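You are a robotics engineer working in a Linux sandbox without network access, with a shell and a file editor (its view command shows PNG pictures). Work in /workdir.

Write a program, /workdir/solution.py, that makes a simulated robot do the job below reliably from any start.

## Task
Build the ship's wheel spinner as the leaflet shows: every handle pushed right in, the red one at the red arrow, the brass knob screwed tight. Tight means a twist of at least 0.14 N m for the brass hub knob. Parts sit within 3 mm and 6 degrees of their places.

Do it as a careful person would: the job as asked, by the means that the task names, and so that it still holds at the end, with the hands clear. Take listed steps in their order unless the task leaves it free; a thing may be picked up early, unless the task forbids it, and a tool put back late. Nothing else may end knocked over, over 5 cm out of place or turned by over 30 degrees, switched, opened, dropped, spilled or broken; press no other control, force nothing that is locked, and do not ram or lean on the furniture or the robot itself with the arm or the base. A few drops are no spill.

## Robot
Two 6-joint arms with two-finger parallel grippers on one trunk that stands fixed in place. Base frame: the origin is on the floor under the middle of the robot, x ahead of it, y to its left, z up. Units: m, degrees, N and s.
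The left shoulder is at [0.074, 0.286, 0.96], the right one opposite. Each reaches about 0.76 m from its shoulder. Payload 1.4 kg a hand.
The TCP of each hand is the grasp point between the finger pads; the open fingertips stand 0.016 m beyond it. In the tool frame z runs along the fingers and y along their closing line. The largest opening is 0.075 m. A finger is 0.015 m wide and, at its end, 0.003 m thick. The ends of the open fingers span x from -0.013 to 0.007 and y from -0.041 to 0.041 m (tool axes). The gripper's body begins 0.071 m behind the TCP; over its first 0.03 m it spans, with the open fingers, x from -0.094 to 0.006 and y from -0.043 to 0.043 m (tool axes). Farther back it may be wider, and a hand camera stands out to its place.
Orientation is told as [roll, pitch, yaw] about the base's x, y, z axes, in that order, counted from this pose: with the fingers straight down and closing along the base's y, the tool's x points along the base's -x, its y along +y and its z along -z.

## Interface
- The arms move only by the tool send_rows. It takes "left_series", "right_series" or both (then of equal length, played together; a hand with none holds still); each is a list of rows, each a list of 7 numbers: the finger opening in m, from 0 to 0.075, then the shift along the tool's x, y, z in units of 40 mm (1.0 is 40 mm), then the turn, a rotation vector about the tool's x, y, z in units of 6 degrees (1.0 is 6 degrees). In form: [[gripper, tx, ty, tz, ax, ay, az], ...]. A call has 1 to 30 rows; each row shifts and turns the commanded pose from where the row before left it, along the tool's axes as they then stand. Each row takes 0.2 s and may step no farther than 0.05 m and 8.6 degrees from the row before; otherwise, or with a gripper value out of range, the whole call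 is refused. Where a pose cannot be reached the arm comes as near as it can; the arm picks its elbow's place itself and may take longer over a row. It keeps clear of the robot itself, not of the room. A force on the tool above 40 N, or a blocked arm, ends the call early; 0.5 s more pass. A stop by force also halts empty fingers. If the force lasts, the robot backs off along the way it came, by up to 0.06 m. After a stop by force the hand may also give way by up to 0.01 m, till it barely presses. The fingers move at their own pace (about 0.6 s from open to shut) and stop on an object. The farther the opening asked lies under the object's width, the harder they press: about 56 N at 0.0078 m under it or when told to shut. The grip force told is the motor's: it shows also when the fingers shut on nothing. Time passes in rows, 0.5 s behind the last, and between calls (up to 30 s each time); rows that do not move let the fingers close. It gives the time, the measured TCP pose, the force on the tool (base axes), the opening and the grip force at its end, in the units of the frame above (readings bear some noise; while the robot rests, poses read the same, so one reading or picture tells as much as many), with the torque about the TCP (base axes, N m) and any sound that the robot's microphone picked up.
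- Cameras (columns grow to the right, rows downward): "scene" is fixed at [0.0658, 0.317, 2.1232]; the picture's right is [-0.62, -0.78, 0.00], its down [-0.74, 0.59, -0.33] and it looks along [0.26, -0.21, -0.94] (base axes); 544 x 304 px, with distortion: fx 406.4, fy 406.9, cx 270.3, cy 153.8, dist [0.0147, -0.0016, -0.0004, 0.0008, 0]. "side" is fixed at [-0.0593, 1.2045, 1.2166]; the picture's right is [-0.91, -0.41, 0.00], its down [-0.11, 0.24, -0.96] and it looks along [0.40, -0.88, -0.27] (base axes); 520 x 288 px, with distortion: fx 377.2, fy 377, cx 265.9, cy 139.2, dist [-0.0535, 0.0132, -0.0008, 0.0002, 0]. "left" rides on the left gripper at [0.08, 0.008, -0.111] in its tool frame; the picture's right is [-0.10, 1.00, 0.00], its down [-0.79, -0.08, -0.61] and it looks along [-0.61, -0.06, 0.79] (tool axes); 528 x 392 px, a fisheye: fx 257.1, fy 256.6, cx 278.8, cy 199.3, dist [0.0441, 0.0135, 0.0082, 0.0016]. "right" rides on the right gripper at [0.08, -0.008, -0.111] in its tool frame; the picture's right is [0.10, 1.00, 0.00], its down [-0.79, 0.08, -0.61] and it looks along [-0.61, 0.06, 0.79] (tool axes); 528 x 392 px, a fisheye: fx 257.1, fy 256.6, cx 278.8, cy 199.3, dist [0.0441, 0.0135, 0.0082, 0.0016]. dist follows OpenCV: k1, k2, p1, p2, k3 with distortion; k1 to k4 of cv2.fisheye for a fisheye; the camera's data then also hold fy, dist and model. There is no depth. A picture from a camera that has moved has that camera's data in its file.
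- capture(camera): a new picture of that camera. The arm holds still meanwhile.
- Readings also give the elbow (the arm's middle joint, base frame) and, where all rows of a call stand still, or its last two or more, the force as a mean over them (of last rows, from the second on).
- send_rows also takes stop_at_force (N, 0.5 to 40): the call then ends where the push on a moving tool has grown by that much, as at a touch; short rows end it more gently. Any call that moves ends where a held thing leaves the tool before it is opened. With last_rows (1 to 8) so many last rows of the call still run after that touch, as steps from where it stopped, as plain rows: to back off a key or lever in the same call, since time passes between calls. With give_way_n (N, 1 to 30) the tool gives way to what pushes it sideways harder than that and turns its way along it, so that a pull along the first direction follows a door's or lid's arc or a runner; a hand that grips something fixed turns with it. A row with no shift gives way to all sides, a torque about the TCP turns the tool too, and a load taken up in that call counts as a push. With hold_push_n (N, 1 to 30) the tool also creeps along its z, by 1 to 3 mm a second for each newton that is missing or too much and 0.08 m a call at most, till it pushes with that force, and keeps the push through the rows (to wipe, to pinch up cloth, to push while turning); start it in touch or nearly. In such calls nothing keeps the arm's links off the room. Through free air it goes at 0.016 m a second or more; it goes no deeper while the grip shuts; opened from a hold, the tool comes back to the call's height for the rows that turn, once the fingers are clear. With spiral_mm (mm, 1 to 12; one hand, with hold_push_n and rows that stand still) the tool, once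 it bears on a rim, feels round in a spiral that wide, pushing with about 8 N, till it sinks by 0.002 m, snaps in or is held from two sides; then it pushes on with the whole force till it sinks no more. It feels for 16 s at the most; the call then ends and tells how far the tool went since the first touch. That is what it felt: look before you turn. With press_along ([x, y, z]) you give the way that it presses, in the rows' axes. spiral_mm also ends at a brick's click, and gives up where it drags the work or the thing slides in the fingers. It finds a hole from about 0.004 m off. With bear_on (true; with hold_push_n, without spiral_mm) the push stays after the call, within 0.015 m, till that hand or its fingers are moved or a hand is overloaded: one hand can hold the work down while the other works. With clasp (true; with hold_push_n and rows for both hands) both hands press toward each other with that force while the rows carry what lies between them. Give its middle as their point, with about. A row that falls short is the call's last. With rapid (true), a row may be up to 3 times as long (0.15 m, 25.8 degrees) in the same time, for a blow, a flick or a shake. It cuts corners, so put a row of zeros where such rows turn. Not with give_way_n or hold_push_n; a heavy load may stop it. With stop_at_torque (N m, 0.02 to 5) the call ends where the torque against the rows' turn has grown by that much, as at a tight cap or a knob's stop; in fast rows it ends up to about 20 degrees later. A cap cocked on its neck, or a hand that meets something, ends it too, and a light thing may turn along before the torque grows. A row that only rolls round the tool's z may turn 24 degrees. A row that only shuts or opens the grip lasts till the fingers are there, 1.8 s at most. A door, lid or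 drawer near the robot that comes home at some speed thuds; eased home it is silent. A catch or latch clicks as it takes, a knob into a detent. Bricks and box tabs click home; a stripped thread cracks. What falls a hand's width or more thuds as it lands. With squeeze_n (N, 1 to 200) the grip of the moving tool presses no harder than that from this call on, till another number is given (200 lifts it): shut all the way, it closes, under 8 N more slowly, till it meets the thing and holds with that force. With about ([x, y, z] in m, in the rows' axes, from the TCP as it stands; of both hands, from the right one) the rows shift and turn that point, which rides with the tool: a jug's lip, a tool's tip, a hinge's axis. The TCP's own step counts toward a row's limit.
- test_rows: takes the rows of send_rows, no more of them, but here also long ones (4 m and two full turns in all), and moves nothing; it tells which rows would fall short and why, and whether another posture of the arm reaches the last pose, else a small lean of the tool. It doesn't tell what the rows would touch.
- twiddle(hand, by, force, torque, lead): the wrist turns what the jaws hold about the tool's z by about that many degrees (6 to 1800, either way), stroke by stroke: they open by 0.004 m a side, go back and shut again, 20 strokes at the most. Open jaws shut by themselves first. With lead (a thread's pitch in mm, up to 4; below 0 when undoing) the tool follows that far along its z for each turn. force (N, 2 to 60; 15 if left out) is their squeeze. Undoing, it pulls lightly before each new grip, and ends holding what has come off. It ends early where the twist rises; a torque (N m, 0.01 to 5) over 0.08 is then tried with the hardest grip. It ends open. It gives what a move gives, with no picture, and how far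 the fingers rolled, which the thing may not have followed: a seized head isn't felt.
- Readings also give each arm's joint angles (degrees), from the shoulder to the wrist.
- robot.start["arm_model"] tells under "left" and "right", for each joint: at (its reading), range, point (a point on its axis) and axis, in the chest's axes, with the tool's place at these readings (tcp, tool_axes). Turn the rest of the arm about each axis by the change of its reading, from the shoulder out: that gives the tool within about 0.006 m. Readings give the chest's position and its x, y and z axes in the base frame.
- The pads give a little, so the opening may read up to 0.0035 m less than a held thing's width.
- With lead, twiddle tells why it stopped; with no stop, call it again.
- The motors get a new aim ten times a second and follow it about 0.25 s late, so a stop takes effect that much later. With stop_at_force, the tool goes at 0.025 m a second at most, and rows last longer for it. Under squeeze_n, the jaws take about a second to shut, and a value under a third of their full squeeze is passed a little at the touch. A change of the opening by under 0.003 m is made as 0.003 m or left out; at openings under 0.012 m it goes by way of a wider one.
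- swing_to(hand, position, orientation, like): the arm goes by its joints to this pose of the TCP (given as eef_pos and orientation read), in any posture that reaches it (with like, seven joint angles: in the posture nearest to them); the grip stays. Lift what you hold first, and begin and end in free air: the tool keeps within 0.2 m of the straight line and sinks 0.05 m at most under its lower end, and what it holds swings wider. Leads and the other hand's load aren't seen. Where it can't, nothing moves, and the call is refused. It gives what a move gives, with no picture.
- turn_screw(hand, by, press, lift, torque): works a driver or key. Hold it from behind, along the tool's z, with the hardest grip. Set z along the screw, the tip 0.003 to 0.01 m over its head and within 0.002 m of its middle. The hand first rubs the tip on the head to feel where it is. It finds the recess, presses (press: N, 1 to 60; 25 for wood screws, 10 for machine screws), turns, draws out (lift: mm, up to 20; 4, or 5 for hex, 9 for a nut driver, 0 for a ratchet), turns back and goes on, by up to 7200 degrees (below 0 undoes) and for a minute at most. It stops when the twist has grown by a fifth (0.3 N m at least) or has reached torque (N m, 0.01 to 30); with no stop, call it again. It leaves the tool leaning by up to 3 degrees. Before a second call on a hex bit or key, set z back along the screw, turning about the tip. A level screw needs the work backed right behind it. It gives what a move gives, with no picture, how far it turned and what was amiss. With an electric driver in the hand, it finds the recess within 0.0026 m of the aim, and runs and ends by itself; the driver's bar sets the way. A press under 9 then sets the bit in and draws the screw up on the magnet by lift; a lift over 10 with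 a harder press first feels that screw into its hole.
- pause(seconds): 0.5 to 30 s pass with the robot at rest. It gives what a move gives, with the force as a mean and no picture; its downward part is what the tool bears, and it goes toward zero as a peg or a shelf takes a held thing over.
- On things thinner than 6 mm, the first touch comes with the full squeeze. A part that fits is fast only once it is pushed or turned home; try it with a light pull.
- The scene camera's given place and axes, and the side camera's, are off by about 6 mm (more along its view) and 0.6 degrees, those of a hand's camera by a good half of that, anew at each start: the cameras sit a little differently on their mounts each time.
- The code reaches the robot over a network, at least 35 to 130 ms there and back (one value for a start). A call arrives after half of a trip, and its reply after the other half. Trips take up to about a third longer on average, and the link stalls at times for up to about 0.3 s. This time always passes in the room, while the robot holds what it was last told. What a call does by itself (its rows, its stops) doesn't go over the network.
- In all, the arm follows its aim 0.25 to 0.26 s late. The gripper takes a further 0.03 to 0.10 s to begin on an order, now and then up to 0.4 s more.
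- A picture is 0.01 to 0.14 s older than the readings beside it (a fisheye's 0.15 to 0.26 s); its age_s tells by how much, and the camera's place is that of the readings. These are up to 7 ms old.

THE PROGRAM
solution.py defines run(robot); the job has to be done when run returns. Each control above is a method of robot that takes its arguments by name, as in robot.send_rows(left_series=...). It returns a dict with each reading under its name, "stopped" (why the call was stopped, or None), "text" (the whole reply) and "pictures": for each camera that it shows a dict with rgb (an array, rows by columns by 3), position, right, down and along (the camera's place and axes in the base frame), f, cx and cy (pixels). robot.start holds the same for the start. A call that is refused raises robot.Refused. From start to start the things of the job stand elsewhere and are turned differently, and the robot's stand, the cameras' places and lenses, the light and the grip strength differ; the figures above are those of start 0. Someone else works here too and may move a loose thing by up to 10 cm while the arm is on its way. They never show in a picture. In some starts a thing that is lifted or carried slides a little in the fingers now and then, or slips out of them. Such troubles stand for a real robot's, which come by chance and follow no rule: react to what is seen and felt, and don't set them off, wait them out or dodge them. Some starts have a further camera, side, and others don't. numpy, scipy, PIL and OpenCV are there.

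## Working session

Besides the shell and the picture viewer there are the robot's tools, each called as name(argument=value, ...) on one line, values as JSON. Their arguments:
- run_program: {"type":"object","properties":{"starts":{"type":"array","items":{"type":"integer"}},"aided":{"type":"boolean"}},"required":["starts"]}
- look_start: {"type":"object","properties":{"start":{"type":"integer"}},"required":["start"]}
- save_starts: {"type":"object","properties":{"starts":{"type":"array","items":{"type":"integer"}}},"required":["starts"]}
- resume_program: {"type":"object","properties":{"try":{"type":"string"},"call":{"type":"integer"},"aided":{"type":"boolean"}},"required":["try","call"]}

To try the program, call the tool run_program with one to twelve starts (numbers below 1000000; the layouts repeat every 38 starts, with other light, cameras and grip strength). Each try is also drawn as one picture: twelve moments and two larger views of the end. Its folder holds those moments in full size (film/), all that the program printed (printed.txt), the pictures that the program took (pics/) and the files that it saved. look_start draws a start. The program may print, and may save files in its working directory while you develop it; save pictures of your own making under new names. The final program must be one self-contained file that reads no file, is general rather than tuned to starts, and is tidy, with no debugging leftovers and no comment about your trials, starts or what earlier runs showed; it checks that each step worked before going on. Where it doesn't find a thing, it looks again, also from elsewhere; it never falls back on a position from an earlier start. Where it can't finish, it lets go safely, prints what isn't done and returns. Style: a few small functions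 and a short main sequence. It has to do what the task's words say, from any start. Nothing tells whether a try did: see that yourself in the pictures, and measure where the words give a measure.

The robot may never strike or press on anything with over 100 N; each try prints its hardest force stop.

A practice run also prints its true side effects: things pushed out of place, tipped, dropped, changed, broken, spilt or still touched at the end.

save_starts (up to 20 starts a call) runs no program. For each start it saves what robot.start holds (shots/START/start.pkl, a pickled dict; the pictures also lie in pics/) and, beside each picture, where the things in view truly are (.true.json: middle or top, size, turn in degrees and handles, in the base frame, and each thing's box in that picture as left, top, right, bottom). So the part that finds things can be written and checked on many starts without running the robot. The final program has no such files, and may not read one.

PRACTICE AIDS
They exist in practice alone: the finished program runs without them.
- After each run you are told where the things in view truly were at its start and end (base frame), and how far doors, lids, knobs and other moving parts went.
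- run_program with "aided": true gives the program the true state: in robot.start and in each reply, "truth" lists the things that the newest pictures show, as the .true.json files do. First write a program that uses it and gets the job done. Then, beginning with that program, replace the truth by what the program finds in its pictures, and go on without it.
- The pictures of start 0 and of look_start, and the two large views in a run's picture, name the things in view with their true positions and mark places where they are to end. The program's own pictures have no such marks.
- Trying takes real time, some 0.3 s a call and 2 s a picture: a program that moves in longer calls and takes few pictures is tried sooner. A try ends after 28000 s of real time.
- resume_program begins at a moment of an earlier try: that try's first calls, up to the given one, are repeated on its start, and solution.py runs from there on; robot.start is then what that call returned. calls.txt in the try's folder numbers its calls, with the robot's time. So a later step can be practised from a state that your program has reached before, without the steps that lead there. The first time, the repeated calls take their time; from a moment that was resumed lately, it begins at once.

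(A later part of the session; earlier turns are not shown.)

```bash
cd /workdir; cat src/i_handles.py
```

```text
# ---------------------------------------------------------------- the handles

HANDLE_WIDTH, HANDLE_OPENING = 0.0165, 0.038
HOME = PEG_TIP - COLLAR         # how deep a peg goes
PUSH = 8                        # N
REVERSED = turn(Z, 180)
IN_HOLE = [0.004, 0.0005, 0.0002, 0, 1, 3]


def handle_grip(handle, lean):
    return held_pose(apply(handle, (-0.0025, 0, 0)), yaw(handle), lean) @ shift(z=-0.009)


def in_hole(wheel, depth):
    """The pose of a handle whose peg is so deep in the hole on the wheel's x axis."""
    return wheel @ shift(RIM_OUT + PEG_TIP - depth, 0, -WHEEL_THICK / 2) @ turn(Z, 180)


def find_arrow(job):
    """Takes the hole at the red arrow as the one to work on."""
    job.left.opening = OPEN
    for view in views(job.left, job.wheel, False):
        if see_spinner(job, job.left, view):
            marks = arrow_marks(view, job.wheel)
            say('marks', marks)
            if marks.max() > max(0.7, np.sort(marks)[-2] + 0.3):
                job.wheel = job.wheel @ turn(Z, 60 * np.argmax(marks))
                return
    raise Failed("the red arrow is not to be seen")


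def turn_wheel(job, axle, degrees):
    """Turns the gripped wheel clockwise, drawing the base back where it has been pushed away from its home."""
    drift = (axle - job.home)[:2, 3]
    back = -unit(drift) * np.clip(1.4 * (np.linalg.norm(drift) - 0.012), 0, 0.016)
    say('drift', (drift * 1e3).round(1))
    path = [shift(*back * f) @ about(axle, -degrees * f) for f in np.linspace(0, 1, int(abs(degrees) / 6) + 2)[1:]]
    job.left.play([T @ job.left.pose for T in path])
    job.wheel = path[-1] @ job.wheel


def present_hole(job):
    """The left hand turns the hole toward the right arm, and then keeps hold of the rim."""
    hand = job.left
    for _ in range(8):
        hold = job.right.bearing(job.base) + 30
        left_to_go = (yaw(job.wheel) - hold - 150 + 12) % 360 - 12
        angle = min(range(30, 360, 60), key=lambda a: abs(wrap(yaw(job.wheel) + a - hold - min(left_to_go, 48))))
        stroke = wrap(yaw(job.wheel) + angle - hold)
        lean = easiest(LEANS, lambda lean: [(hand, above(rim_grip(seat_of(job), hold + a, -1, lean), h))
                                            for a in (0, stroke) for h in (0, 0.045)], lambda lean: 0.1 * lean)
        say('present', round(left_to_go), round(stroke), lean)

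        def see(_):
            find_spinner(job, hand)
            return upright(job.wheel, DISC_TOP + WHEEL_TOP)

        hand.opening = RIM_OPENING
        wheel = approach(hand, job.wheel, lambda T: rim_grip(T, angle, -1, lean), see, [0.045])
        take(hand, rim_grip(wheel, angle, -1, lean), RIM_WIDTH)
        turn_wheel(job, wheel, wrap(yaw(wheel) + angle - hold))
        if not see_spinner(job, hand, hand.look()):
            raise Failed("the wheel is not to be seen in the hand")
        if abs(wrap(yaw(job.wheel) - hold - 150)) < 12:
            return
        let_go(hand, RIM_OPENING)
    raise Failed("the wheel does not turn")


def centred(held):
    """A handle's pose in the tool's axes, as the fingers line it up midway between them."""
    x, y = unit(held[:3, 0] * [1, 0, 1]), Y * np.sign(held[1, 1])
    return pose(held[:3, 3] * [1, 0, 1], np.column_stack([x, y, np.cross(x, y)]))


def stray_handle(job, colour, place, from_here=True):
    """The handle of a colour that lies about nearest to a place, or None."""
    for view in views(job.right, place, from_here):
        if any([see(job, job.right, view) for see in landmarks(job, place)[::-1]]):
            view, found = view.without(job.wheel, WHEEL_SHAPES, 3), []
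            for k in range(job.handles):
                view = view.without(in_hole(job.wheel @ turn(Z, -60 * (k + 1)), HOME), HANDLE_SHAPES, 4)
            for T in search(view, upright(place, BOARD_TOP + LYING), 0.17, HANDLE, 5):
                T = along_sight(view.pose, T, ground(job, T) + LYING)
                fits = [track(view, HANDLE, guess) for guess in (T, T @ shift(-0.012) @ REVERSED)]
                T, share = max(fits, key=lambda fitted: fitted[1])
                say('    stray', round(share, 2), desc(T), handle_colour(view, T))
                if share > HANDLE.enough and handle_colour(view, T) == colour:
                    found.append(T)
            if found:
                return min(found, key=lambda T: apart(T, place))


def lay_back(job, colour, empty):
    """Finds a handle that lies about and lays it into one of the empty cradles."""
    hand = job.right

    def see(*places, from_here=True):
        for place in places:
            T = stray_handle(job, colour, place, from_here)
            if T is not None:
                return T
        raise Failed(f"no {colour} handle is to be seen")

    def cost(option):
        return 0.2 * abs(option[1] - 20) + 8 * (apart(handle @ option[0] @ shift(0.04), job.base) < RIM_OUT + 0.02)

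    def grip_on(T):
        return above(handle_grip(T @ way, lean), 0.002)

    present_hole(job)
    stand_back(job.left)
    handle = see(in_hole(seat_of(job) @ turn(Z, hand.bearing(job.base) + 180), 0), job.board, from_here=False)
    way, lean, cradle = easiest(
        product((np.eye(4), REVERSED), (0, *LEANS), empty),
        lambda o: [(hand, above(handle_grip(T @ o[0], o[1]), h)) for T in (handle, job.board @ o[2]) for h in (0, 0.05)],
        cost)
    say('lay back', desc(handle), yaw(way), lean)
    handle = approach(hand, handle, grip_on, see, (0.07, 0.035))
    take(hand, grip_on(handle), HANDLE_WIDTH)
    hand.held = centred(inv(hand.pose) @ handle)
    hand.move(above(hand.pose, 0.06), 0.01, 0.01)
    gaze(hand, job.board)
    for height in (0.05, 0.02, 0.001):
        see_board(job, hand, hand.look())
        hand.travel(above(job.board @ cradle, height) @ inv(hand.held), CLEAR, 0.002)
    let_go(hand, HANDLE_OPENING)


def find_handle(job, colour):
    """A cradle that holds a handle of a colour."""
    job.right.opening = HANDLE_OPENING
    for _ in range(3):
        empty = {}
        for view in views(job.right, job.board @ shift(-0.03), False):
            if see_board(job, job.right, view):
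                seen = [handle_colour(view, job.board @ cradle) for cradle in CRADLES]
                say('  cradles', seen)
                if colour in seen:
                    return CRADLES[seen.index(colour)]
                empty.update({k: CRADLES[k] for k in range(6) if seen[k] == "none"})
        if empty:
            lay_back(job, colour, empty.values())
    raise Failed(f"no {colour} handle is to be had")


def handle_lean(job, handle):
    places = (handle, in_hole(seat_of(job) @ turn(Z, job.right.bearing(job.base) + 180), HOME + 0.01))
    return easiest(LEANS[2:], lambda lean: [(job.right, above(handle_grip(T, lean), h)) for T in places for h in (0, 0.05)]
                   + [(job.right, handle_grip(places[1], lean - 6))],
                   lambda lean: 0.3 * lean)


def pick_handle(job, colour, cradle):
    hand, lean = job.right, handle_lean(job, job.board @ cradle)
    say('handle lean', lean)

    def see(_):
        for view in views(hand, job.board):
            if see_board(job, hand, view) and handle_colour(view, job.board @ cradle) == colour:
                return job.board @ cradle
        raise Failed("a handle has left its cradle")

    def grip_on(T):
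        return handle_grip(T @ shift(0.0012 * min(job.failures, 2)), lean)

    handle = approach(hand, job.board @ cradle, grip_on, see, (0.06, 0.025))
    take(hand, grip_on(handle), HANDLE_WIDTH)
    hand.held = centred(inv(hand.pose) @ handle)
    say('  held', desc(hand.held))
    hand.move(above(hand.pose, 0.025), 0.01, 0.008)


def see_held_handle(job, gripped):
    """Finds the hole and the handle in the hand; returns the peg's tip in the axes of the hole."""
    hand = job.right
    view = hand.look()
    handle, share = track(view, HELD_HANDLE, hand.pose @ gripped)
    say('    in hand', round(share, 2), desc(inv(gripped) @ inv(hand.pose) @ handle))
    if share > 0.35:
        hand.held = inv(hand.pose) @ handle
    if not see_spinner(job, hand, view.without(hand.pose @ hand.held, HANDLE_SHAPES, 1), False):
        raise Failed("the base is not to be seen under the handle")
    tip = apply(inv(in_hole(job.wheel, 0)) @ hand.pose @ hand.held, (PEG_TIP, 0, 0)) - PEG_TIP * X
    say('  tip', (tip * 1e3).round(1), truly_in())
    return tip


def try_hole(job, gripped, aside):
    """Aims the peg a little aside of the hole's middle and pushes; tells whether it went in."""
    hand = job.right
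    for depth, within in ((-0.015, 0.003), (-0.003, 0.0008)):
        for _ in range(6):
            hand.move(in_hole(job.wheel, depth) @ shift(0, *aside) @ inv(hand.held), within, 0.01)
            if np.hypot(*(see_held_handle(job, gripped)[1:] - aside) * (1, 0.7)) < within:
                break
    for force in (PUSH, PUSH + 2):
        hand.push(in_hole(job.wheel, 0)[:3, 0], force, 12)
        depth, side, rise = see_held_handle(job, gripped)
        say('pushed', force, round(depth * 1e3, 1), round(rise * 1e3, 1))
        if depth < 0.0025 or rise < -0.012:
            return False
        if depth > HOME - 0.0025:
            break
    job.sides.append(np.clip(side, -0.002, 0.002))
    return depth > HOME - 0.005


def insert_handle(job):
    """The peg is aimed high, since it slides down under the push, and differently each time that it meets the rim."""
    hand, gripped = job.right, job.right.held
    hand.travel(above(in_hole(job.wheel, -0.04), 0.015) @ inv(gripped), TABLE + 0.075)
    see_held_handle(job, gripped)
    for aside in ((0, 2), (0, 2), (-1.2, 2.2), (1.2, 2.2), (0, 3.5), (0, 0)):
        try:
            if try_hole(job, gripped, np.array(aside) / 1000 + (np.mean(job.sides), 0)):
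                job.started, hand.held = True, None
                return
        finally:
            if hand.held is not None:
                hand.move(in_hole(job.wheel, -0.02) @ inv(hand.held), 0.005, 0.008)
        see_spinner(job, job.left, job.left.look())
        see_held_handle(job, gripped)
    raise Failed("a handle does not go into its hole")


def handle_depth(job, view):
    """How deep a handle is seen in the hole, or None."""
    handle, share = max((track(view, HANDLE, in_hole(job.wheel, depth), IN_HOLE) for depth in (HOME, HOME / 2)),
                        key=lambda found: found[1])
    depth = (inv(in_hole(job.wheel, 0)) @ handle)[0, 3]
    say('  depth', round(share, 2), round(depth * 1e3, 1), truly_in())
    return depth if share > 0.35 else None


def push_again(job):
    """Takes hold of a handle that stands proud, and pushes harder than before."""
    hand, lean = job.right, handle_lean(job, in_hole(job.wheel, HOME))
    hand.opening = HANDLE_OPENING
    hand.travel(above(handle_grip(in_hole(job.wheel, HOME), lean), 0.045), CLEAR, 0.006)
    view = hand.look()
    depth = handle_depth(job, view) if see_spinner(job, hand, view, False) else None
    if depth is not None:
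        take(hand, handle_grip(in_hole(job.wheel, depth), lean), HANDLE_WIDTH)
        hand.push(in_hole(job.wheel, 0)[:3, 0], PUSH + 4 * job.failures, 10)


def check_handle(job):
    """Looks from above whether the handle is right in."""
    job.left.opening = OPEN
    for view in views(job.left, job.wheel, False):
        depth = handle_depth(job, view) if see_spinner(job, job.left, view) else None
        if depth is not None and depth < HOME - 0.0002 - 0.0004 * min(job.failures, 3):
            raise Failed("a handle is not right in")
        if depth is not None:
            return
    job.started = False
    raise Failed("a handle is not in its hole")


def fit_handle(job):
    if job.started:
        present_hole(job)
        push_again(job)
    else:
        colour = "brown" if job.handles else "red"
        cradle = find_handle(job, colour)
        present_hole(job)
        pick_handle(job, colour, cradle)
        insert_handle(job)
    let_go(job.right, HANDLE_OPENING)
    gaze(job.right, job.board @ shift(-0.03))
    let_go(job.left, RIM_OPENING)
    check_handle(job)
    job.wheel, job.handles = job.wheel @ turn(Z, 60), job.handles + 1


# ---------------------------------------------------------------- the job

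def attempt(job, step):
    """Does a step; where it fails, the hands let go and stand back, and it is tried again."""
    job.fallen, job.started, job.failures = None, False, 0
    while True:
        try:
            say('==', step.__name__)
            return step(job)
        except Failed as why:
            say('FAILED', step.__name__, why)
            if isinstance(why, Slipped):
                job.fallen = why.place
            stand_back(job.right)
            stand_back(job.left)
            job.failures += 1
            if job.failures == 6:
                raise
            print(f"Trying again, because {why}.")


def run(robot):
    job = Job(robot)
    steps = [survey, mount_wheel, fit_knob, find_arrow] + [fit_handle] * 6
    try:
        while steps:
            attempt(job, steps[0])
            del steps[0]
    except Failed as why:
        print(f"Giving up, because {why}. Not done:", ", ".join(step.__name__.replace("_", " ") for step in steps))
    stand_back(job.right)
    stand_back(job.left)
```

View /workdir/runs/042_start221/film.png

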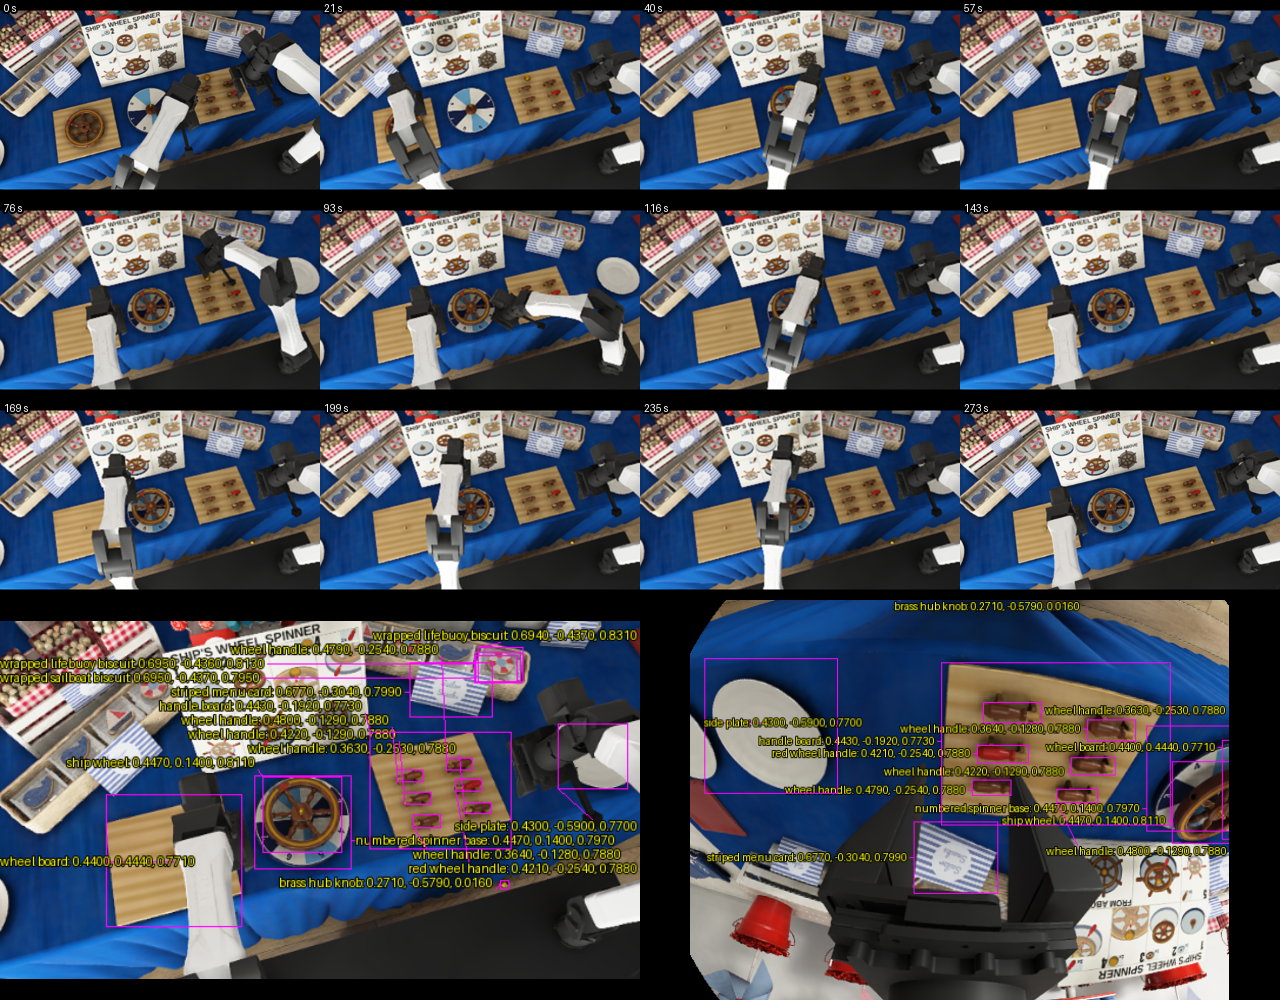

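```bash
cd /workdir; grep -n "TABLE\b.*=\|DISC_TOP.*=\|STUD_TOP.*=\|BOARD_TOP.*=\|WHEEL_TOP.*=" src/*.py | head; ls runs/042_start221/film; grep -h "^pass\|pass " runs/0{3,4}*/printed.txt | head -60; ls shots | head -50
```

```text
src/d_models.py:5:TABLE = 0.76
src/d_models.py:6:DISC_TOP, BOARD_TOP = TABLE + 0.016, TABLE + 0.009
src/d_models.py:7:WHEEL_THICK, WHEEL_TOP = 0.022, 0.046       # the top of the mounted wheel, over the disc
src/d_models.py:8:STUD_TOP = 0.0595
00_0s.png
01_21s.png
02_40s.png
03_57s.png
04_76s.png
05_93s.png
06_116s.png
07_143s.png
08_169s.png
09_199s.png
10_235s.png
11_273s.png
0
1
10
11
12
13
14
15
16
17
18
19
2
20
21
22
23
24
25
26
27
28
29
3
30
31
32
33
34
35
36
37
4
5
6
7
8
9
```

```bash
cd /workdir; python3 -c "
from PIL import Image
a=Image.open('runs/042_start221/film/06_116s.png'); b=Image.open('runs/042_start221/film/05_93s.png'); print(a.size)
W,H=a.size
o=Image.new('RGB',(W*2,H*4))
o.paste(b.resize((W*2,H*2),Image.LANCZOS),(0,0)); o.paste(a.resize((W*2,H*2),Image.LANCZOS),(0,H*2)); o.save('v/a.png')"
grep -ah "pass " runs/0{2,3,4}*/printed.txt | head -60; ls runs | wc -l
```

```text
(640, 400)
170
```

View /workdir/v/a.png

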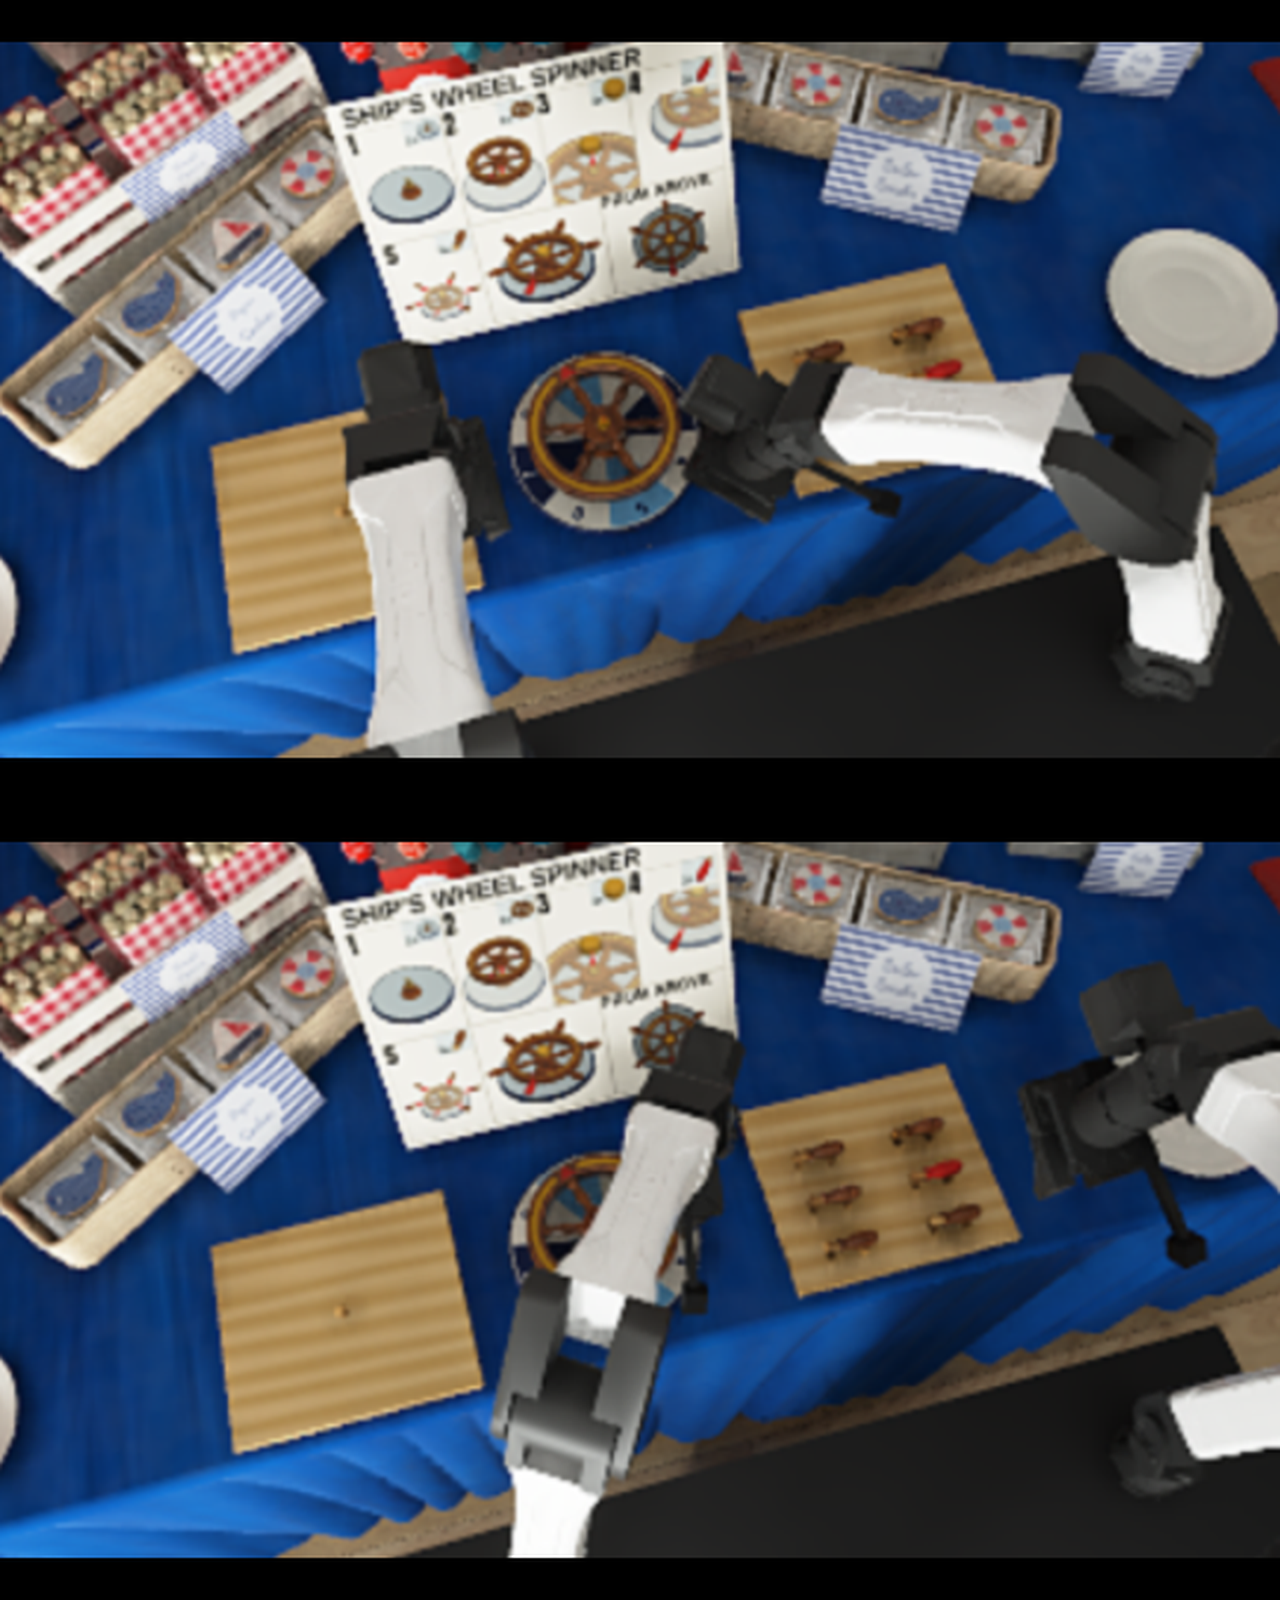

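run_program(starts=[223,224,225,226,227,228,229,230,231,232,233,234])

```text
start 223: the program ran to its end; ended at 929 s after 661 calls; force stops 0; side effects: none; picture: runs/043_start223/film.png
truly, at the start (base frame, m): numbered spinner base middle [0.507, 0.186, 0.797], turned 79.0 degrees; ship wheel middle [0.465, 0.521, 0.78], turned -90.0 degrees; wheel handle middle [0.426, -0.059, 0.788], turned 174.0 degrees; wheel handle middle [0.431, -0.184, 0.788], turned 174.0 degrees; wheel handle middle [0.484, -0.056, 0.788], turned 174.0 degrees; red wheel handle middle [0.489, -0.181, 0.788], turned 174.0 degrees; wheel handle middle [0.542, -0.054, 0.788], turned 174.0 degrees; wheel handle middle [0.547, -0.179, 0.788], turned 174.0 degrees; brass hub knob middle [0.595, -0.085, 0.781], turned -88.0 degrees; side plate middle [0.48, -0.54, 0.77], turned -90.0 degrees; handle board middle [0.508, -0.119, 0.773], turned -88.0 degrees
truly, at the end (base frame, m): numbered spinner base middle [0.514, 0.2, 0.797], turned 76.0 degrees; ship wheel middle [0.514, 0.201, 0.811], turned -73.0 degrees; wheel handle middle [0.582, 0.276, 0.81], turned -53.0 degrees; wheel handle middle [0.415, 0.223, 0.81], turned 66.0 degrees; wheel handle middle [0.612, 0.178, 0.81], turned -115.0 degrees; red wheel handle middle [0.543, 0.104, 0.81], turned -176.0 degrees; wheel handle middle [0.484, 0.298, 0.81], turned 5.0 degrees; wheel handle middle [0.445, 0.126, 0.81], turned 125.0 degrees; brass hub knob middle [0.514, 0.2, 0.836], turned 6.0 degrees; handle board middle [0.507, -0.119, 0.773], turned -88.0 degrees; wheel board middle [0.5, 0.516, 0.771], turned -85.0 degrees; side plate middle [0.48, -0.54, 0.77], turned -90.0 degrees; striped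 menu card middle [0.727, -0.254, 0.799], turned -121.0 degrees
Trying again, because the wheel has slid in the fingers.

start 224: the program ran to its end; ended at 1015 s after 654 calls; force stops 0; side effects: none; picture: runs/043_start224/film.png
truly, at the start (base frame, m): numbered spinner base middle [0.519, 0.057, 0.797], turned -99.0 degrees; ship wheel middle [0.444, 0.421, 0.78], turned -63.0 degrees; wheel handle middle [0.417, -0.179, 0.788], turned 178.0 degrees; wheel handle middle [0.431, -0.304, 0.788], turned 178.0 degrees; wheel handle middle [0.475, -0.173, 0.788], turned 178.0 degrees; red wheel handle middle [0.489, -0.298, 0.788], turned 178.0 degrees; wheel handle middle [0.533, -0.167, 0.788], turned 178.0 degrees; wheel handle middle [0.546, -0.291, 0.788], turned 178.0 degrees; brass hub knob middle [0.588, -0.194, 0.781], turned -84.0 degrees; side plate middle [0.48, -0.64, 0.77], turned -90.0 degrees; handle board middle [0.504, -0.234, 0.773], turned -84.0 degrees
truly, at the end (base frame, m): numbered spinner base middle [0.522, 0.06, 0.797], turned -99.0 degrees; ship wheel middle [0.522, 0.06, 0.811], turned -82.0 degrees; wheel handle middle [0.602, 0.123, 0.81], turned -63.0 degrees; wheel handle middle [0.428, 0.098, 0.81], turned 58.0 degrees; wheel handle middle [0.616, 0.022, 0.81], turned -124.0 degrees; red wheel handle middle [0.536, -0.04, 0.81], turned 176.0 degrees; wheel handle middle [0.509, 0.161, 0.81], turned -162.0 degrees; wheel handle middle [0.443, -0.002, 0.81], turned 116.0 degrees; brass hub knob middle [0.522, 0.06, 0.836], turned 4.0 degrees; handle board middle [0.503, -0.234, 0.773], turned -84.0 degrees; wheel board middle [0.487, 0.394, 0.771], turned -91.0 degrees; side plate middle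 [0.48, -0.64, 0.77], turned -90.0 degrees; striped menu card middle [0.727, -0.354, 0.799], turned -121.0 degrees

start 225: the program ran to its end; ended at 961 s after 645 calls; force stops 0; side effects: none; picture: runs/043_start225/film.png
truly, at the start (base frame, m): numbered spinner base middle [0.518, 0.183, 0.797], turned -96.0 degrees; ship wheel middle [0.494, 0.539, 0.78], turned 60.0 degrees; wheel handle middle [0.427, -0.062, 0.788], turned 172.0 degrees; wheel handle middle [0.427, -0.187, 0.788], turned 172.0 degrees; wheel handle middle [0.485, -0.062, 0.788], turned 172.0 degrees; red wheel handle middle [0.485, -0.187, 0.788], turned 172.0 degrees; wheel handle middle [0.543, -0.062, 0.788], turned 172.0 degrees; wheel handle middle [0.543, -0.187, 0.788], turned 172.0 degrees; brass hub knob middle [0.595, -0.096, 0.781], turned -90.0 degrees; handle board middle [0.507, -0.126, 0.773], turned -90.0 degrees
truly, at the end (base frame, m): numbered spinner base middle [0.526, 0.197, 0.797], turned -103.0 degrees; ship wheel middle [0.526, 0.198, 0.811], turned -74.0 degrees; wheel handle middle [0.597, 0.27, 0.81], turned 146.0 degrees; wheel handle middle [0.428, 0.222, 0.81], turned 62.0 degrees; wheel handle middle [0.623, 0.172, 0.81], turned 86.0 degrees; red wheel handle middle [0.554, 0.1, 0.81], turned -175.0 degrees; wheel handle middle [0.499, 0.295, 0.81], turned -154.0 degrees; wheel handle middle [0.455, 0.125, 0.81], turned 117.0 degrees; brass hub knob middle [0.526, 0.197, 0.836], turned 1.0 degrees; handle board middle [0.505, -0.126, 0.773], turned -90.0 degrees; side plate middle [0.48, -0.54, 0.77], turned -90.0 degrees; wheel board middle [0.494, 0.539, 0.771], turned -90.0 degrees; striped menu card middle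 [0.727, -0.254, 0.799], turned -121.0 degrees; wrapped lifebuoy biscuit middle [0.744, -0.387, 0.831], turned -119.0 degrees
Trying again, because the right hand missed its grip.

start 226: the program ran to its end; ended at 951 s after 646 calls; force stops 0; side effects: none; picture: runs/043_start226/film.png
truly, at the start (base frame, m): numbered spinner base middle [0.491, 0.129, 0.797], turned 86.0 degrees; ship wheel middle [0.499, 0.42, 0.78], turned 54.0 degrees; wheel handle middle [0.426, -0.109, 0.788], turned 172.0 degrees; wheel handle middle [0.425, -0.234, 0.788], turned 172.0 degrees; wheel handle middle [0.484, -0.109, 0.788], turned 172.0 degrees; red wheel handle middle [0.483, -0.234, 0.788], turned 172.0 degrees; wheel handle middle [0.542, -0.109, 0.788], turned 172.0 degrees; wheel handle middle [0.541, -0.234, 0.788], turned 172.0 degrees; brass hub knob middle [0.594, -0.142, 0.781], turned -90.0 degrees; side plate middle [0.48, -0.64, 0.77], turned -90.0 degrees; wheel board middle [0.499, 0.42, 0.771], turned -96.0 degrees; handle board middle [0.506, -0.172, 0.773], turned -90.0 degrees
truly, at the end (base frame, m): numbered spinner base middle [0.499, 0.134, 0.797], turned 83.0 degrees; ship wheel middle [0.498, 0.135, 0.811], turned -75.0 degrees; wheel handle middle [0.569, 0.207, 0.81], turned -55.0 degrees; wheel handle middle [0.401, 0.161, 0.81], turned -95.0 degrees; wheel handle middle [0.597, 0.109, 0.81], turned -117.0 degrees; red wheel handle middle [0.525, 0.037, 0.81], turned -177.0 degrees; wheel handle middle [0.471, 0.232, 0.81], turned 4.0 degrees; wheel handle middle [0.427, 0.063, 0.81], turned -17.0 degrees; brass hub knob middle [0.499, 0.134, 0.836], turned 3.0 degrees; wheel board middle [0.499,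 0.42, 0.771], turned -96.0 degrees; handle board middle [0.505, -0.172, 0.773], turned -90.0 degrees; side plate middle [0.48, -0.64, 0.77], turned -90.0 degrees; striped menu card middle [0.727, -0.354, 0.799], turned -121.0 degrees

start 227: the program ran to its end; ended at 1059 s after 752 calls; force stops 0; side effects: none; picture: runs/043_start227/film.png
truly, at the start (base frame, m): numbered spinner base middle [0.457, 0.101, 0.797], turned -90.0 degrees; ship wheel middle [0.445, 0.439, 0.78], turned 57.0 degrees; wheel handle middle [0.38, -0.135, 0.788], turned 166.0 degrees; wheel handle middle [0.367, -0.26, 0.788], turned 166.0 degrees; wheel handle middle [0.438, -0.142, 0.788], turned 166.0 degrees; red wheel handle middle [0.425, -0.266, 0.788], turned 166.0 degrees; wheel handle middle [0.495, -0.148, 0.788], turned 166.0 degrees; wheel handle middle [0.482, -0.272, 0.788], turned 166.0 degrees; brass hub knob middle [0.546, -0.196, 0.781], turned -60.0 degrees; handle board middle [0.453, -0.207, 0.773], turned -96.0 degrees; striped menu card middle [0.677, -0.354, 0.799], turned -121.0 degrees
truly, at the end (base frame, m): numbered spinner base middle [0.47, 0.121, 0.797], turned -103.0 degrees; ship wheel middle [0.47, 0.121, 0.811], turned -74.0 degrees; wheel handle middle [0.54, 0.195, 0.81], turned 151.0 degrees; wheel handle middle [0.372, 0.145, 0.81], turned -90.0 degrees; wheel handle middle [0.569, 0.097, 0.81], turned -116.0 degrees; red wheel handle middle [0.499, 0.024, 0.81], turned -177.0 degrees; wheel handle middle [0.441, 0.218, 0.81], turned 5.0 degrees; wheel handle middle [0.4, 0.048, 0.81], turned 1.0 degrees; brass hub knob middle [0.47, 0.121, 0.836], turned 28.0 degrees; handle board middle [0.453,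 -0.207, 0.773], turned -96.0 degrees; wheel board middle [0.445, 0.439, 0.771], turned -93.0 degrees; striped menu card middle [0.677, -0.354, 0.799], turned -121.0 degrees; side plate middle [0.43, -0.64, 0.77], turned -90.0 degrees; striped menu card middle [0.694, 0.456, 0.802], turned -55.0 degrees; wrapped lifebuoy biscuit middle [0.694, -0.487, 0.831], turned -119.0 degrees; wrapped lifebuoy biscuit middle [0.695, -0.486, 0.813], turned -122.0 degrees
Trying again, because a handle is not right in.
Trying again, because a handle is not right in.
Trying again, because a handle is not right in.

start 228: the program ran to its end; ended at 983 s after 692 calls; force stops 0; side effects: none; picture: runs/043_start228/film.png
truly, at the start (base frame, m): numbered spinner base middle [0.515, 0.097, 0.797], turned -84.0 degrees; ship wheel middle [0.475, 0.397, 0.78], turned -86.0 degrees; wheel handle middle [0.432, -0.152, 0.788], turned 172.0 degrees; wheel handle middle [0.432, -0.277, 0.788], turned 172.0 degrees; wheel handle middle [0.49, -0.152, 0.788], turned 172.0 degrees; red wheel handle middle [0.49, -0.277, 0.788], turned 172.0 degrees; wheel handle middle [0.548, -0.152, 0.788], turned 172.0 degrees; wheel handle middle [0.548, -0.277, 0.788], turned 172.0 degrees; brass hub knob middle [0.625, -0.181, 0.781], turned -116.0 degrees; handle board middle [0.512, -0.215, 0.773], turned -90.0 degrees
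truly, at the end (base frame, m): numbered spinner base middle [0.528, 0.109, 0.797], turned -84.0 degrees; ship wheel middle [0.528, 0.109, 0.811], turned -83.0 degrees; wheel handle middle [0.608, 0.171, 0.81], turned -65.0 degrees; wheel handle middle [0.434, 0.148, 0.81], turned 54.0 degrees; wheel handle middle [0.621, 0.07, 0.81], turned -127.0 degrees; red wheel handle middle [0.542, 0.009, 0.81], turned 177.0 degrees; wheel handle middle [0.514, 0.21, 0.81], turned -5.0 degrees; wheel handle middle [0.447, 0.048, 0.81], turned 114.0 degrees; brass hub knob middle [0.528, 0.109, 0.836], turned -21.0 degrees; handle board middle [0.511, -0.215, 0.773], turned -90.0 degrees; wheel board middle [0.499, 0.446, 0.771], turned -89.0 degrees; side plate middle [0.48, -0.64, 0.77], turned -90.0 degrees; striped menu card middle [0.727, -0.354, 0.799], turned -121.0 degrees
Trying again, because a handle is not right in.

start 229: the program ran to its end; ended at 899 s after 635 calls; force stops 0; side effects: none; picture: runs/043_start229/film.png
truly, at the start (base frame, m): numbered spinner base middle [0.43, 0.209, 0.797], turned -91.0 degrees; ship wheel middle [0.389, 0.553, 0.78], turned 153.0 degrees; wheel handle middle [0.382, -0.052, 0.788], turned 172.0 degrees; wheel handle middle [0.382, -0.177, 0.788], turned 172.0 degrees; wheel handle middle [0.44, -0.052, 0.788], turned 172.0 degrees; red wheel handle middle [0.44, -0.177, 0.788], turned 172.0 degrees; wheel handle middle [0.498, -0.052, 0.788], turned 172.0 degrees; wheel handle middle [0.498, -0.177, 0.788], turned 172.0 degrees; brass hub knob middle [0.576, -0.082, 0.781], turned -64.0 degrees; side plate middle [0.43, -0.54, 0.77], turned -90.0 degrees; handle board middle [0.462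, -0.115, 0.773], turned -90.0 degrees; spinner leaflet middle [0.72, 0.18, 0.893], turned -90.0 degrees
truly, at the end (base frame, m): numbered spinner base middle [0.435, 0.217, 0.797], turned -97.0 degrees; ship wheel middle [0.435, 0.217, 0.811], turned -69.0 degrees; wheel handle middle [0.499, 0.297, 0.81], turned -51.0 degrees; wheel handle middle [0.335, 0.232, 0.81], turned 70.0 degrees; wheel handle middle [0.536, 0.201, 0.81], turned -112.0 degrees; red wheel handle middle [0.471, 0.123, 0.81], turned 33.0 degrees; wheel handle middle [0.399, 0.313, 0.81], turned 8.0 degrees; wheel handle middle [0.372, 0.138, 0.81], turned 129.0 degrees; brass hub knob middle [0.435, 0.217, 0.836], turned 34.0 degrees; handle board middle [0.462, -0.115, 0.773], turned -90.0 degrees; side plate middle [0.43, -0.54, 0.77], turned -90.0 degrees; wheel board middle [0.445, 0.538, 0.771], turned -88.0 degrees; striped menu card middle [0.677, -0.254, 0.799], turned -121.0 degrees; wrapped lifebuoy biscuit middle [0.694, -0.387, 0.831], turned -119.0 degrees; spinner leaflet middle [0.72, 0.18, 0.893], turned -90.0 degrees; wrapped whale biscuit middle [0.754, -0.285, 0.831], turned -119.0 degrees

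start 230: the program ran to its end; ended at 1687 s after 1209 calls; force stops 0; side effects: none; picture: runs/043_start230/film.png
truly, at the start (base frame, m): numbered spinner base middle [0.474, 0.085, 0.797], turned -113.0 degrees; ship wheel middle [0.468, 0.477, 0.78], turned -25.0 degrees; wheel handle middle [0.433, -0.186, 0.788], turned 171.0 degrees; wheel handle middle [0.431, -0.311, 0.788], turned 171.0 degrees; wheel handle middle [0.491, -0.187, 0.788], turned 171.0 degrees; red wheel handle middle [0.489, -0.312, 0.788], turned 171.0 degrees; wheel handle middle [0.549, -0.188, 0.788], turned 171.0 degrees; wheel handle middle [0.547, -0.313, 0.788], turned 171.0 degrees; brass hub knob middle [0.6, -0.222, 0.781], turned -91.0 degrees; handle board middle [0.512, -0.251, 0.773], turned -91.0 degrees
truly, at the end (base frame, m): numbered spinner base middle [0.494, 0.11, 0.797], turned -120.0 degrees; ship wheel middle [0.493, 0.11, 0.811], turned -84.0 degrees; wheel handle middle [0.452, -0.166, 0.778], turned 152.0 degrees; wheel handle middle [0.482, 0.211, 0.81], turned -7.0 degrees; wheel handle middle [0.587, 0.068, 0.81], turned -130.0 degrees; red wheel handle middle [0.504, 0.008, 0.81], turned 171.0 degrees; wheel handle middle [0.575, 0.17, 0.81], turned -66.0 degrees; wheel handle middle [0.4, 0.151, 0.81], turned 52.0 degrees; brass hub knob middle [0.494, 0.11, 0.836], turned 69.0 degrees; handle board middle [0.512, -0.251, 0.773], turned -91.0 degrees; wheel board middle [0.495, 0.427, 0.771], turned -91.0 degrees; side plate middle [0.48, -0.64, 0.77], turned -90.0 degrees; striped menu card middle [0.727, -0.354, 0.799], turned -121.0 degrees
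Trying again, because a handle does not go into its hole.
Trying again, because the right hand was stopped on its way.
Trying again, because the right hand missed its grip.
Trying again, because the right hand missed its grip.
Trying again, because a handle has left its cradle.
Trying again, because a handle has left its cradle.
Trying again, because a handle has left its cradle.
Trying again, because a handle has left its cradle.
Trying again, because the hand does not get over the thing.
Giving up, because the hand does not get over the thing. Not done: fit handle

start 231: the program ran to its end; ended at 956 s after 618 calls; force stops 0; side effects: none; picture: runs/043_start231/film.png
truly, at the start (base frame, m): numbered spinner base middle [0.371, 0.093, 0.797], turned 130.0 degrees; ship wheel middle [0.37, 0.449, 0.78], turned 156.0 degrees; wheel handle middle [0.332, -0.152, 0.788], turned 172.0 degrees; wheel handle middle [0.332, -0.277, 0.788], turned 172.0 degrees; wheel handle middle [0.39, -0.152, 0.788], turned 172.0 degrees; red wheel handle middle [0.39, -0.277, 0.788], turned 172.0 degrees; wheel handle middle [0.448, -0.152, 0.788], turned 172.0 degrees; wheel handle middle [0.448, -0.277, 0.788], turned 172.0 degrees; brass hub knob middle [0.515, -0.19, 0.781], turned 177.0 degrees; handle board middle [0.412, -0.215, 0.773], turned -90.0 degrees; spinner leaflet middle [0.67, 0.08, 0.893], turned -90.0 degrees; striped menu card middle [0.627, -0.354, 0.799], turned -121.0 degrees
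truly, at the end (base frame, m): numbered spinner base middle [0.376, 0.109, 0.797], turned 127.0 degrees; ship wheel middle [0.376, 0.109, 0.811], turned -67.0 degrees; wheel handle middle [0.437, 0.19, 0.81], turned -48.0 degrees; wheel handle middle [0.337, 0.202, 0.81], turned 12.0 degrees; wheel handle middle [0.478, 0.097, 0.81], turned -108.0 degrees; red wheel handle middle [0.416, 0.016, 0.81], turned -168.0 degrees; wheel handle middle [0.276, 0.121, 0.81], turned 73.0 degrees; wheel handle middle [0.316, 0.028, 0.81], turned 133.0 degrees; brass hub knob middle [0.376, 0.109, 0.836], turned -157.0 degrees; handle board middle [0.412, -0.215, 0.773], turned -90.0 degrees; wheel board middle [0.412, 0.415, 0.771], turned -90.0 degrees; striped menu card middle [0.627, -0.354, 0.799], turned -121.0 degrees; side plate middle [0.38, -0.64, 0.77], turned -90.0 degrees; striped menu card middle [0.644, 0.456, 0.802], turned -55.0 degrees; wrapped lifebuoy biscuit middle [0.644, -0.487, 0.831], turned -119.0 degrees; wrapped lifebuoy biscuit middle [0.645, -0.486, 0.813], turned -122.0 degrees
Trying again, because a part slipped out of the fingers.

start 232: the program ran to its end; ended at 907 s after 640 calls; force stops 0; side effects: none; picture: runs/043_start232/film.png
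truly, at the start (base frame, m): numbered spinner base middle [0.44, 0.158, 0.797], turned 17.0 degrees; ship wheel middle [0.422, 0.471, 0.78], turned 130.0 degrees; wheel handle middle [0.382, -0.102, 0.788], turned 172.0 degrees; wheel handle middle [0.382, -0.227, 0.788], turned 172.0 degrees; wheel handle middle [0.44, -0.102, 0.788], turned 172.0 degrees; red wheel handle middle [0.44, -0.227, 0.788], turned 172.0 degrees; wheel handle middle [0.498, -0.102, 0.788], turned 172.0 degrees; wheel handle middle [0.498, -0.227, 0.788], turned 172.0 degrees; brass hub knob middle [0.575, -0.12, 0.781], turned -45.0 degrees; handle board middle [0.462, -0.165, 0.773], turned -90.0 degrees; striped menu card middle [0.677, -0.304, 0.799], turned -121.0 degrees
truly, at the end (base frame, m): numbered spinner base middle [0.442, 0.17, 0.797], turned 11.0 degrees; ship wheel middle [0.442, 0.17, 0.811], turned -68.0 degrees; wheel handle middle [0.504, 0.251, 0.81], turned -49.0 degrees; wheel handle middle [0.342, 0.184, 0.81], turned 70.0 degrees; wheel handle middle [0.543, 0.157, 0.81], turned -111.0 degrees; red wheel handle middle [0.481, 0.077, 0.81], turned -169.0 degrees; wheel handle middle [0.405, 0.265, 0.81], turned 8.0 degrees; wheel handle middle [0.38, 0.091, 0.81], turned 129.0 degrees; brass hub knob middle [0.442, 0.17, 0.836], turned 49.0 degrees; handle board middle [0.462, -0.165, 0.773], turned -90.0 degrees; wheel board middle [0.458, 0.453, 0.771], turned -90.0 degrees; side plate middle [0.43, -0.59, 0.77], turned -90.0 degrees; striped menu card middle [0.677, -0.304, 0.799], turned -121.0 degrees; wrapped lifebuoy biscuit middle [0.694, -0.437, 0.831], turned -119.0 degrees; wrapped lifebuoy biscuit middle [0.695, -0.436, 0.813], turned -122.0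 degrees; wrapped sailboat biscuit middle [0.695, -0.437, 0.795], turned -123.0 degrees

start 233: the program ran to its end; ended at 864 s after 595 calls; force stops 0; side effects: none; picture: runs/043_start233/film.png
truly, at the start (base frame, m): numbered spinner base middle [0.463, 0.124, 0.797], turned -85.0 degrees; ship wheel middle [0.453, 0.481, 0.78], turned 60.0 degrees; wheel handle middle [0.384, -0.105, 0.788], turned 173.0 degrees; wheel handle middle [0.386, -0.23, 0.788], turned 173.0 degrees; wheel handle middle [0.442, -0.104, 0.788], turned 173.0 degrees; red wheel handle middle [0.444, -0.229, 0.788], turned 173.0 degrees; wheel handle middle [0.5, -0.103, 0.788], turned 173.0 degrees; wheel handle middle [0.502, -0.228, 0.788], turned 173.0 degrees; brass hub knob middle [0.572, -0.132, 0.781], turned -174.0 degrees; handle board middle [0.465, -0.167, 0.773], turned -89.0 degrees; spinner leaflet middle [0.72, 0.13, 0.893], turned -90.0 degrees
truly, at the end (base frame, m): numbered spinner base middle [0.469, 0.131, 0.797], turned -89.0 degrees; ship wheel middle [0.469, 0.131, 0.811], turned -73.0 degrees; wheel handle middle [0.538, 0.205, 0.81], turned -54.0 degrees; wheel handle middle [0.37, 0.152, 0.81], turned 67.0 degrees; wheel handle middle [0.568, 0.109, 0.81], turned -114.0 degrees; red wheel handle middle [0.5, 0.034, 0.81], turned -174.0 degrees; wheel handle middle [0.439, 0.227, 0.81], turned 5.0 degrees; wheel handle middle [0.4, 0.057, 0.81], turned 125.0 degrees; brass hub knob middle [0.469, 0.131, 0.836], turned -79.0 degrees; handle board middle [0.464, -0.166, 0.773], turned -89.0 degrees; wheel board middle [0.453, 0.481, 0.771], turned -90.0 degrees; side plate middle [0.43, -0.59, 0.77], turned -90.0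 degrees; striped menu card middle [0.677, -0.304, 0.799], turned -121.0 degrees; wrapped lifebuoy biscuit middle [0.694, -0.437, 0.831], turned -119.0 degrees; spinner leaflet middle [0.72, 0.13, 0.893], turned -90.0 degrees

start 234: the program ran to its end; ended at 1189 s after 780 calls; force stops 0; side effects: none; picture: runs/043_start234/film.png
truly, at the start (base frame, m): numbered spinner base middle [0.546, 0.034, 0.797], turned -179.0 degrees; ship wheel middle [0.49, 0.29, 0.78], turned -3.0 degrees; wheel handle middle [0.417, -0.186, 0.788], turned 177.0 degrees; wheel handle middle [0.427, -0.311, 0.788], turned 177.0 degrees; wheel handle middle [0.474, -0.182, 0.788], turned 177.0 degrees; red wheel handle middle [0.485, -0.306, 0.788], turned 177.0 degrees; wheel handle middle [0.532, -0.177, 0.788], turned 177.0 degrees; wheel handle middle [0.543, -0.301, 0.788], turned 177.0 degrees; brass hub knob middle [0.587, -0.191, 0.781], turned 95.0 degrees; side plate middle [0.48, -0.69, 0.77], turned -90.0 degrees; handle board middle [0.502, -0.243, 0.773], turned -85.0 degrees
truly, at the end (base frame, m): numbered spinner base middle [0.544, 0.046, 0.797], turned 174.0 degrees; ship wheel middle [0.544, 0.047, 0.811], turned -83.0 degrees; wheel handle middle [0.625, 0.107, 0.81], turned -66.0 degrees; wheel handle middle [0.45, 0.086, 0.81], turned 56.0 degrees; wheel handle middle [0.636, 0.006, 0.81], turned 77.0 degrees; red wheel handle middle [0.556, -0.054, 0.81], turned 175.0 degrees; wheel handle middle [0.531, 0.147, 0.81], turned -5.0 degrees; wheel handle middle [0.463, -0.014, 0.81], turned 114.0 degrees; brass hub knob middle [0.544, 0.046, 0.836], turned 167.0 degrees; handle board middle [0.501, -0.243, 0.773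], turned -85.0 degrees; wheel board middle [0.5, 0.382, 0.771], turned -89.0 degrees; striped menu card middle [0.727, -0.404, 0.799], turned -121.0 degrees
```

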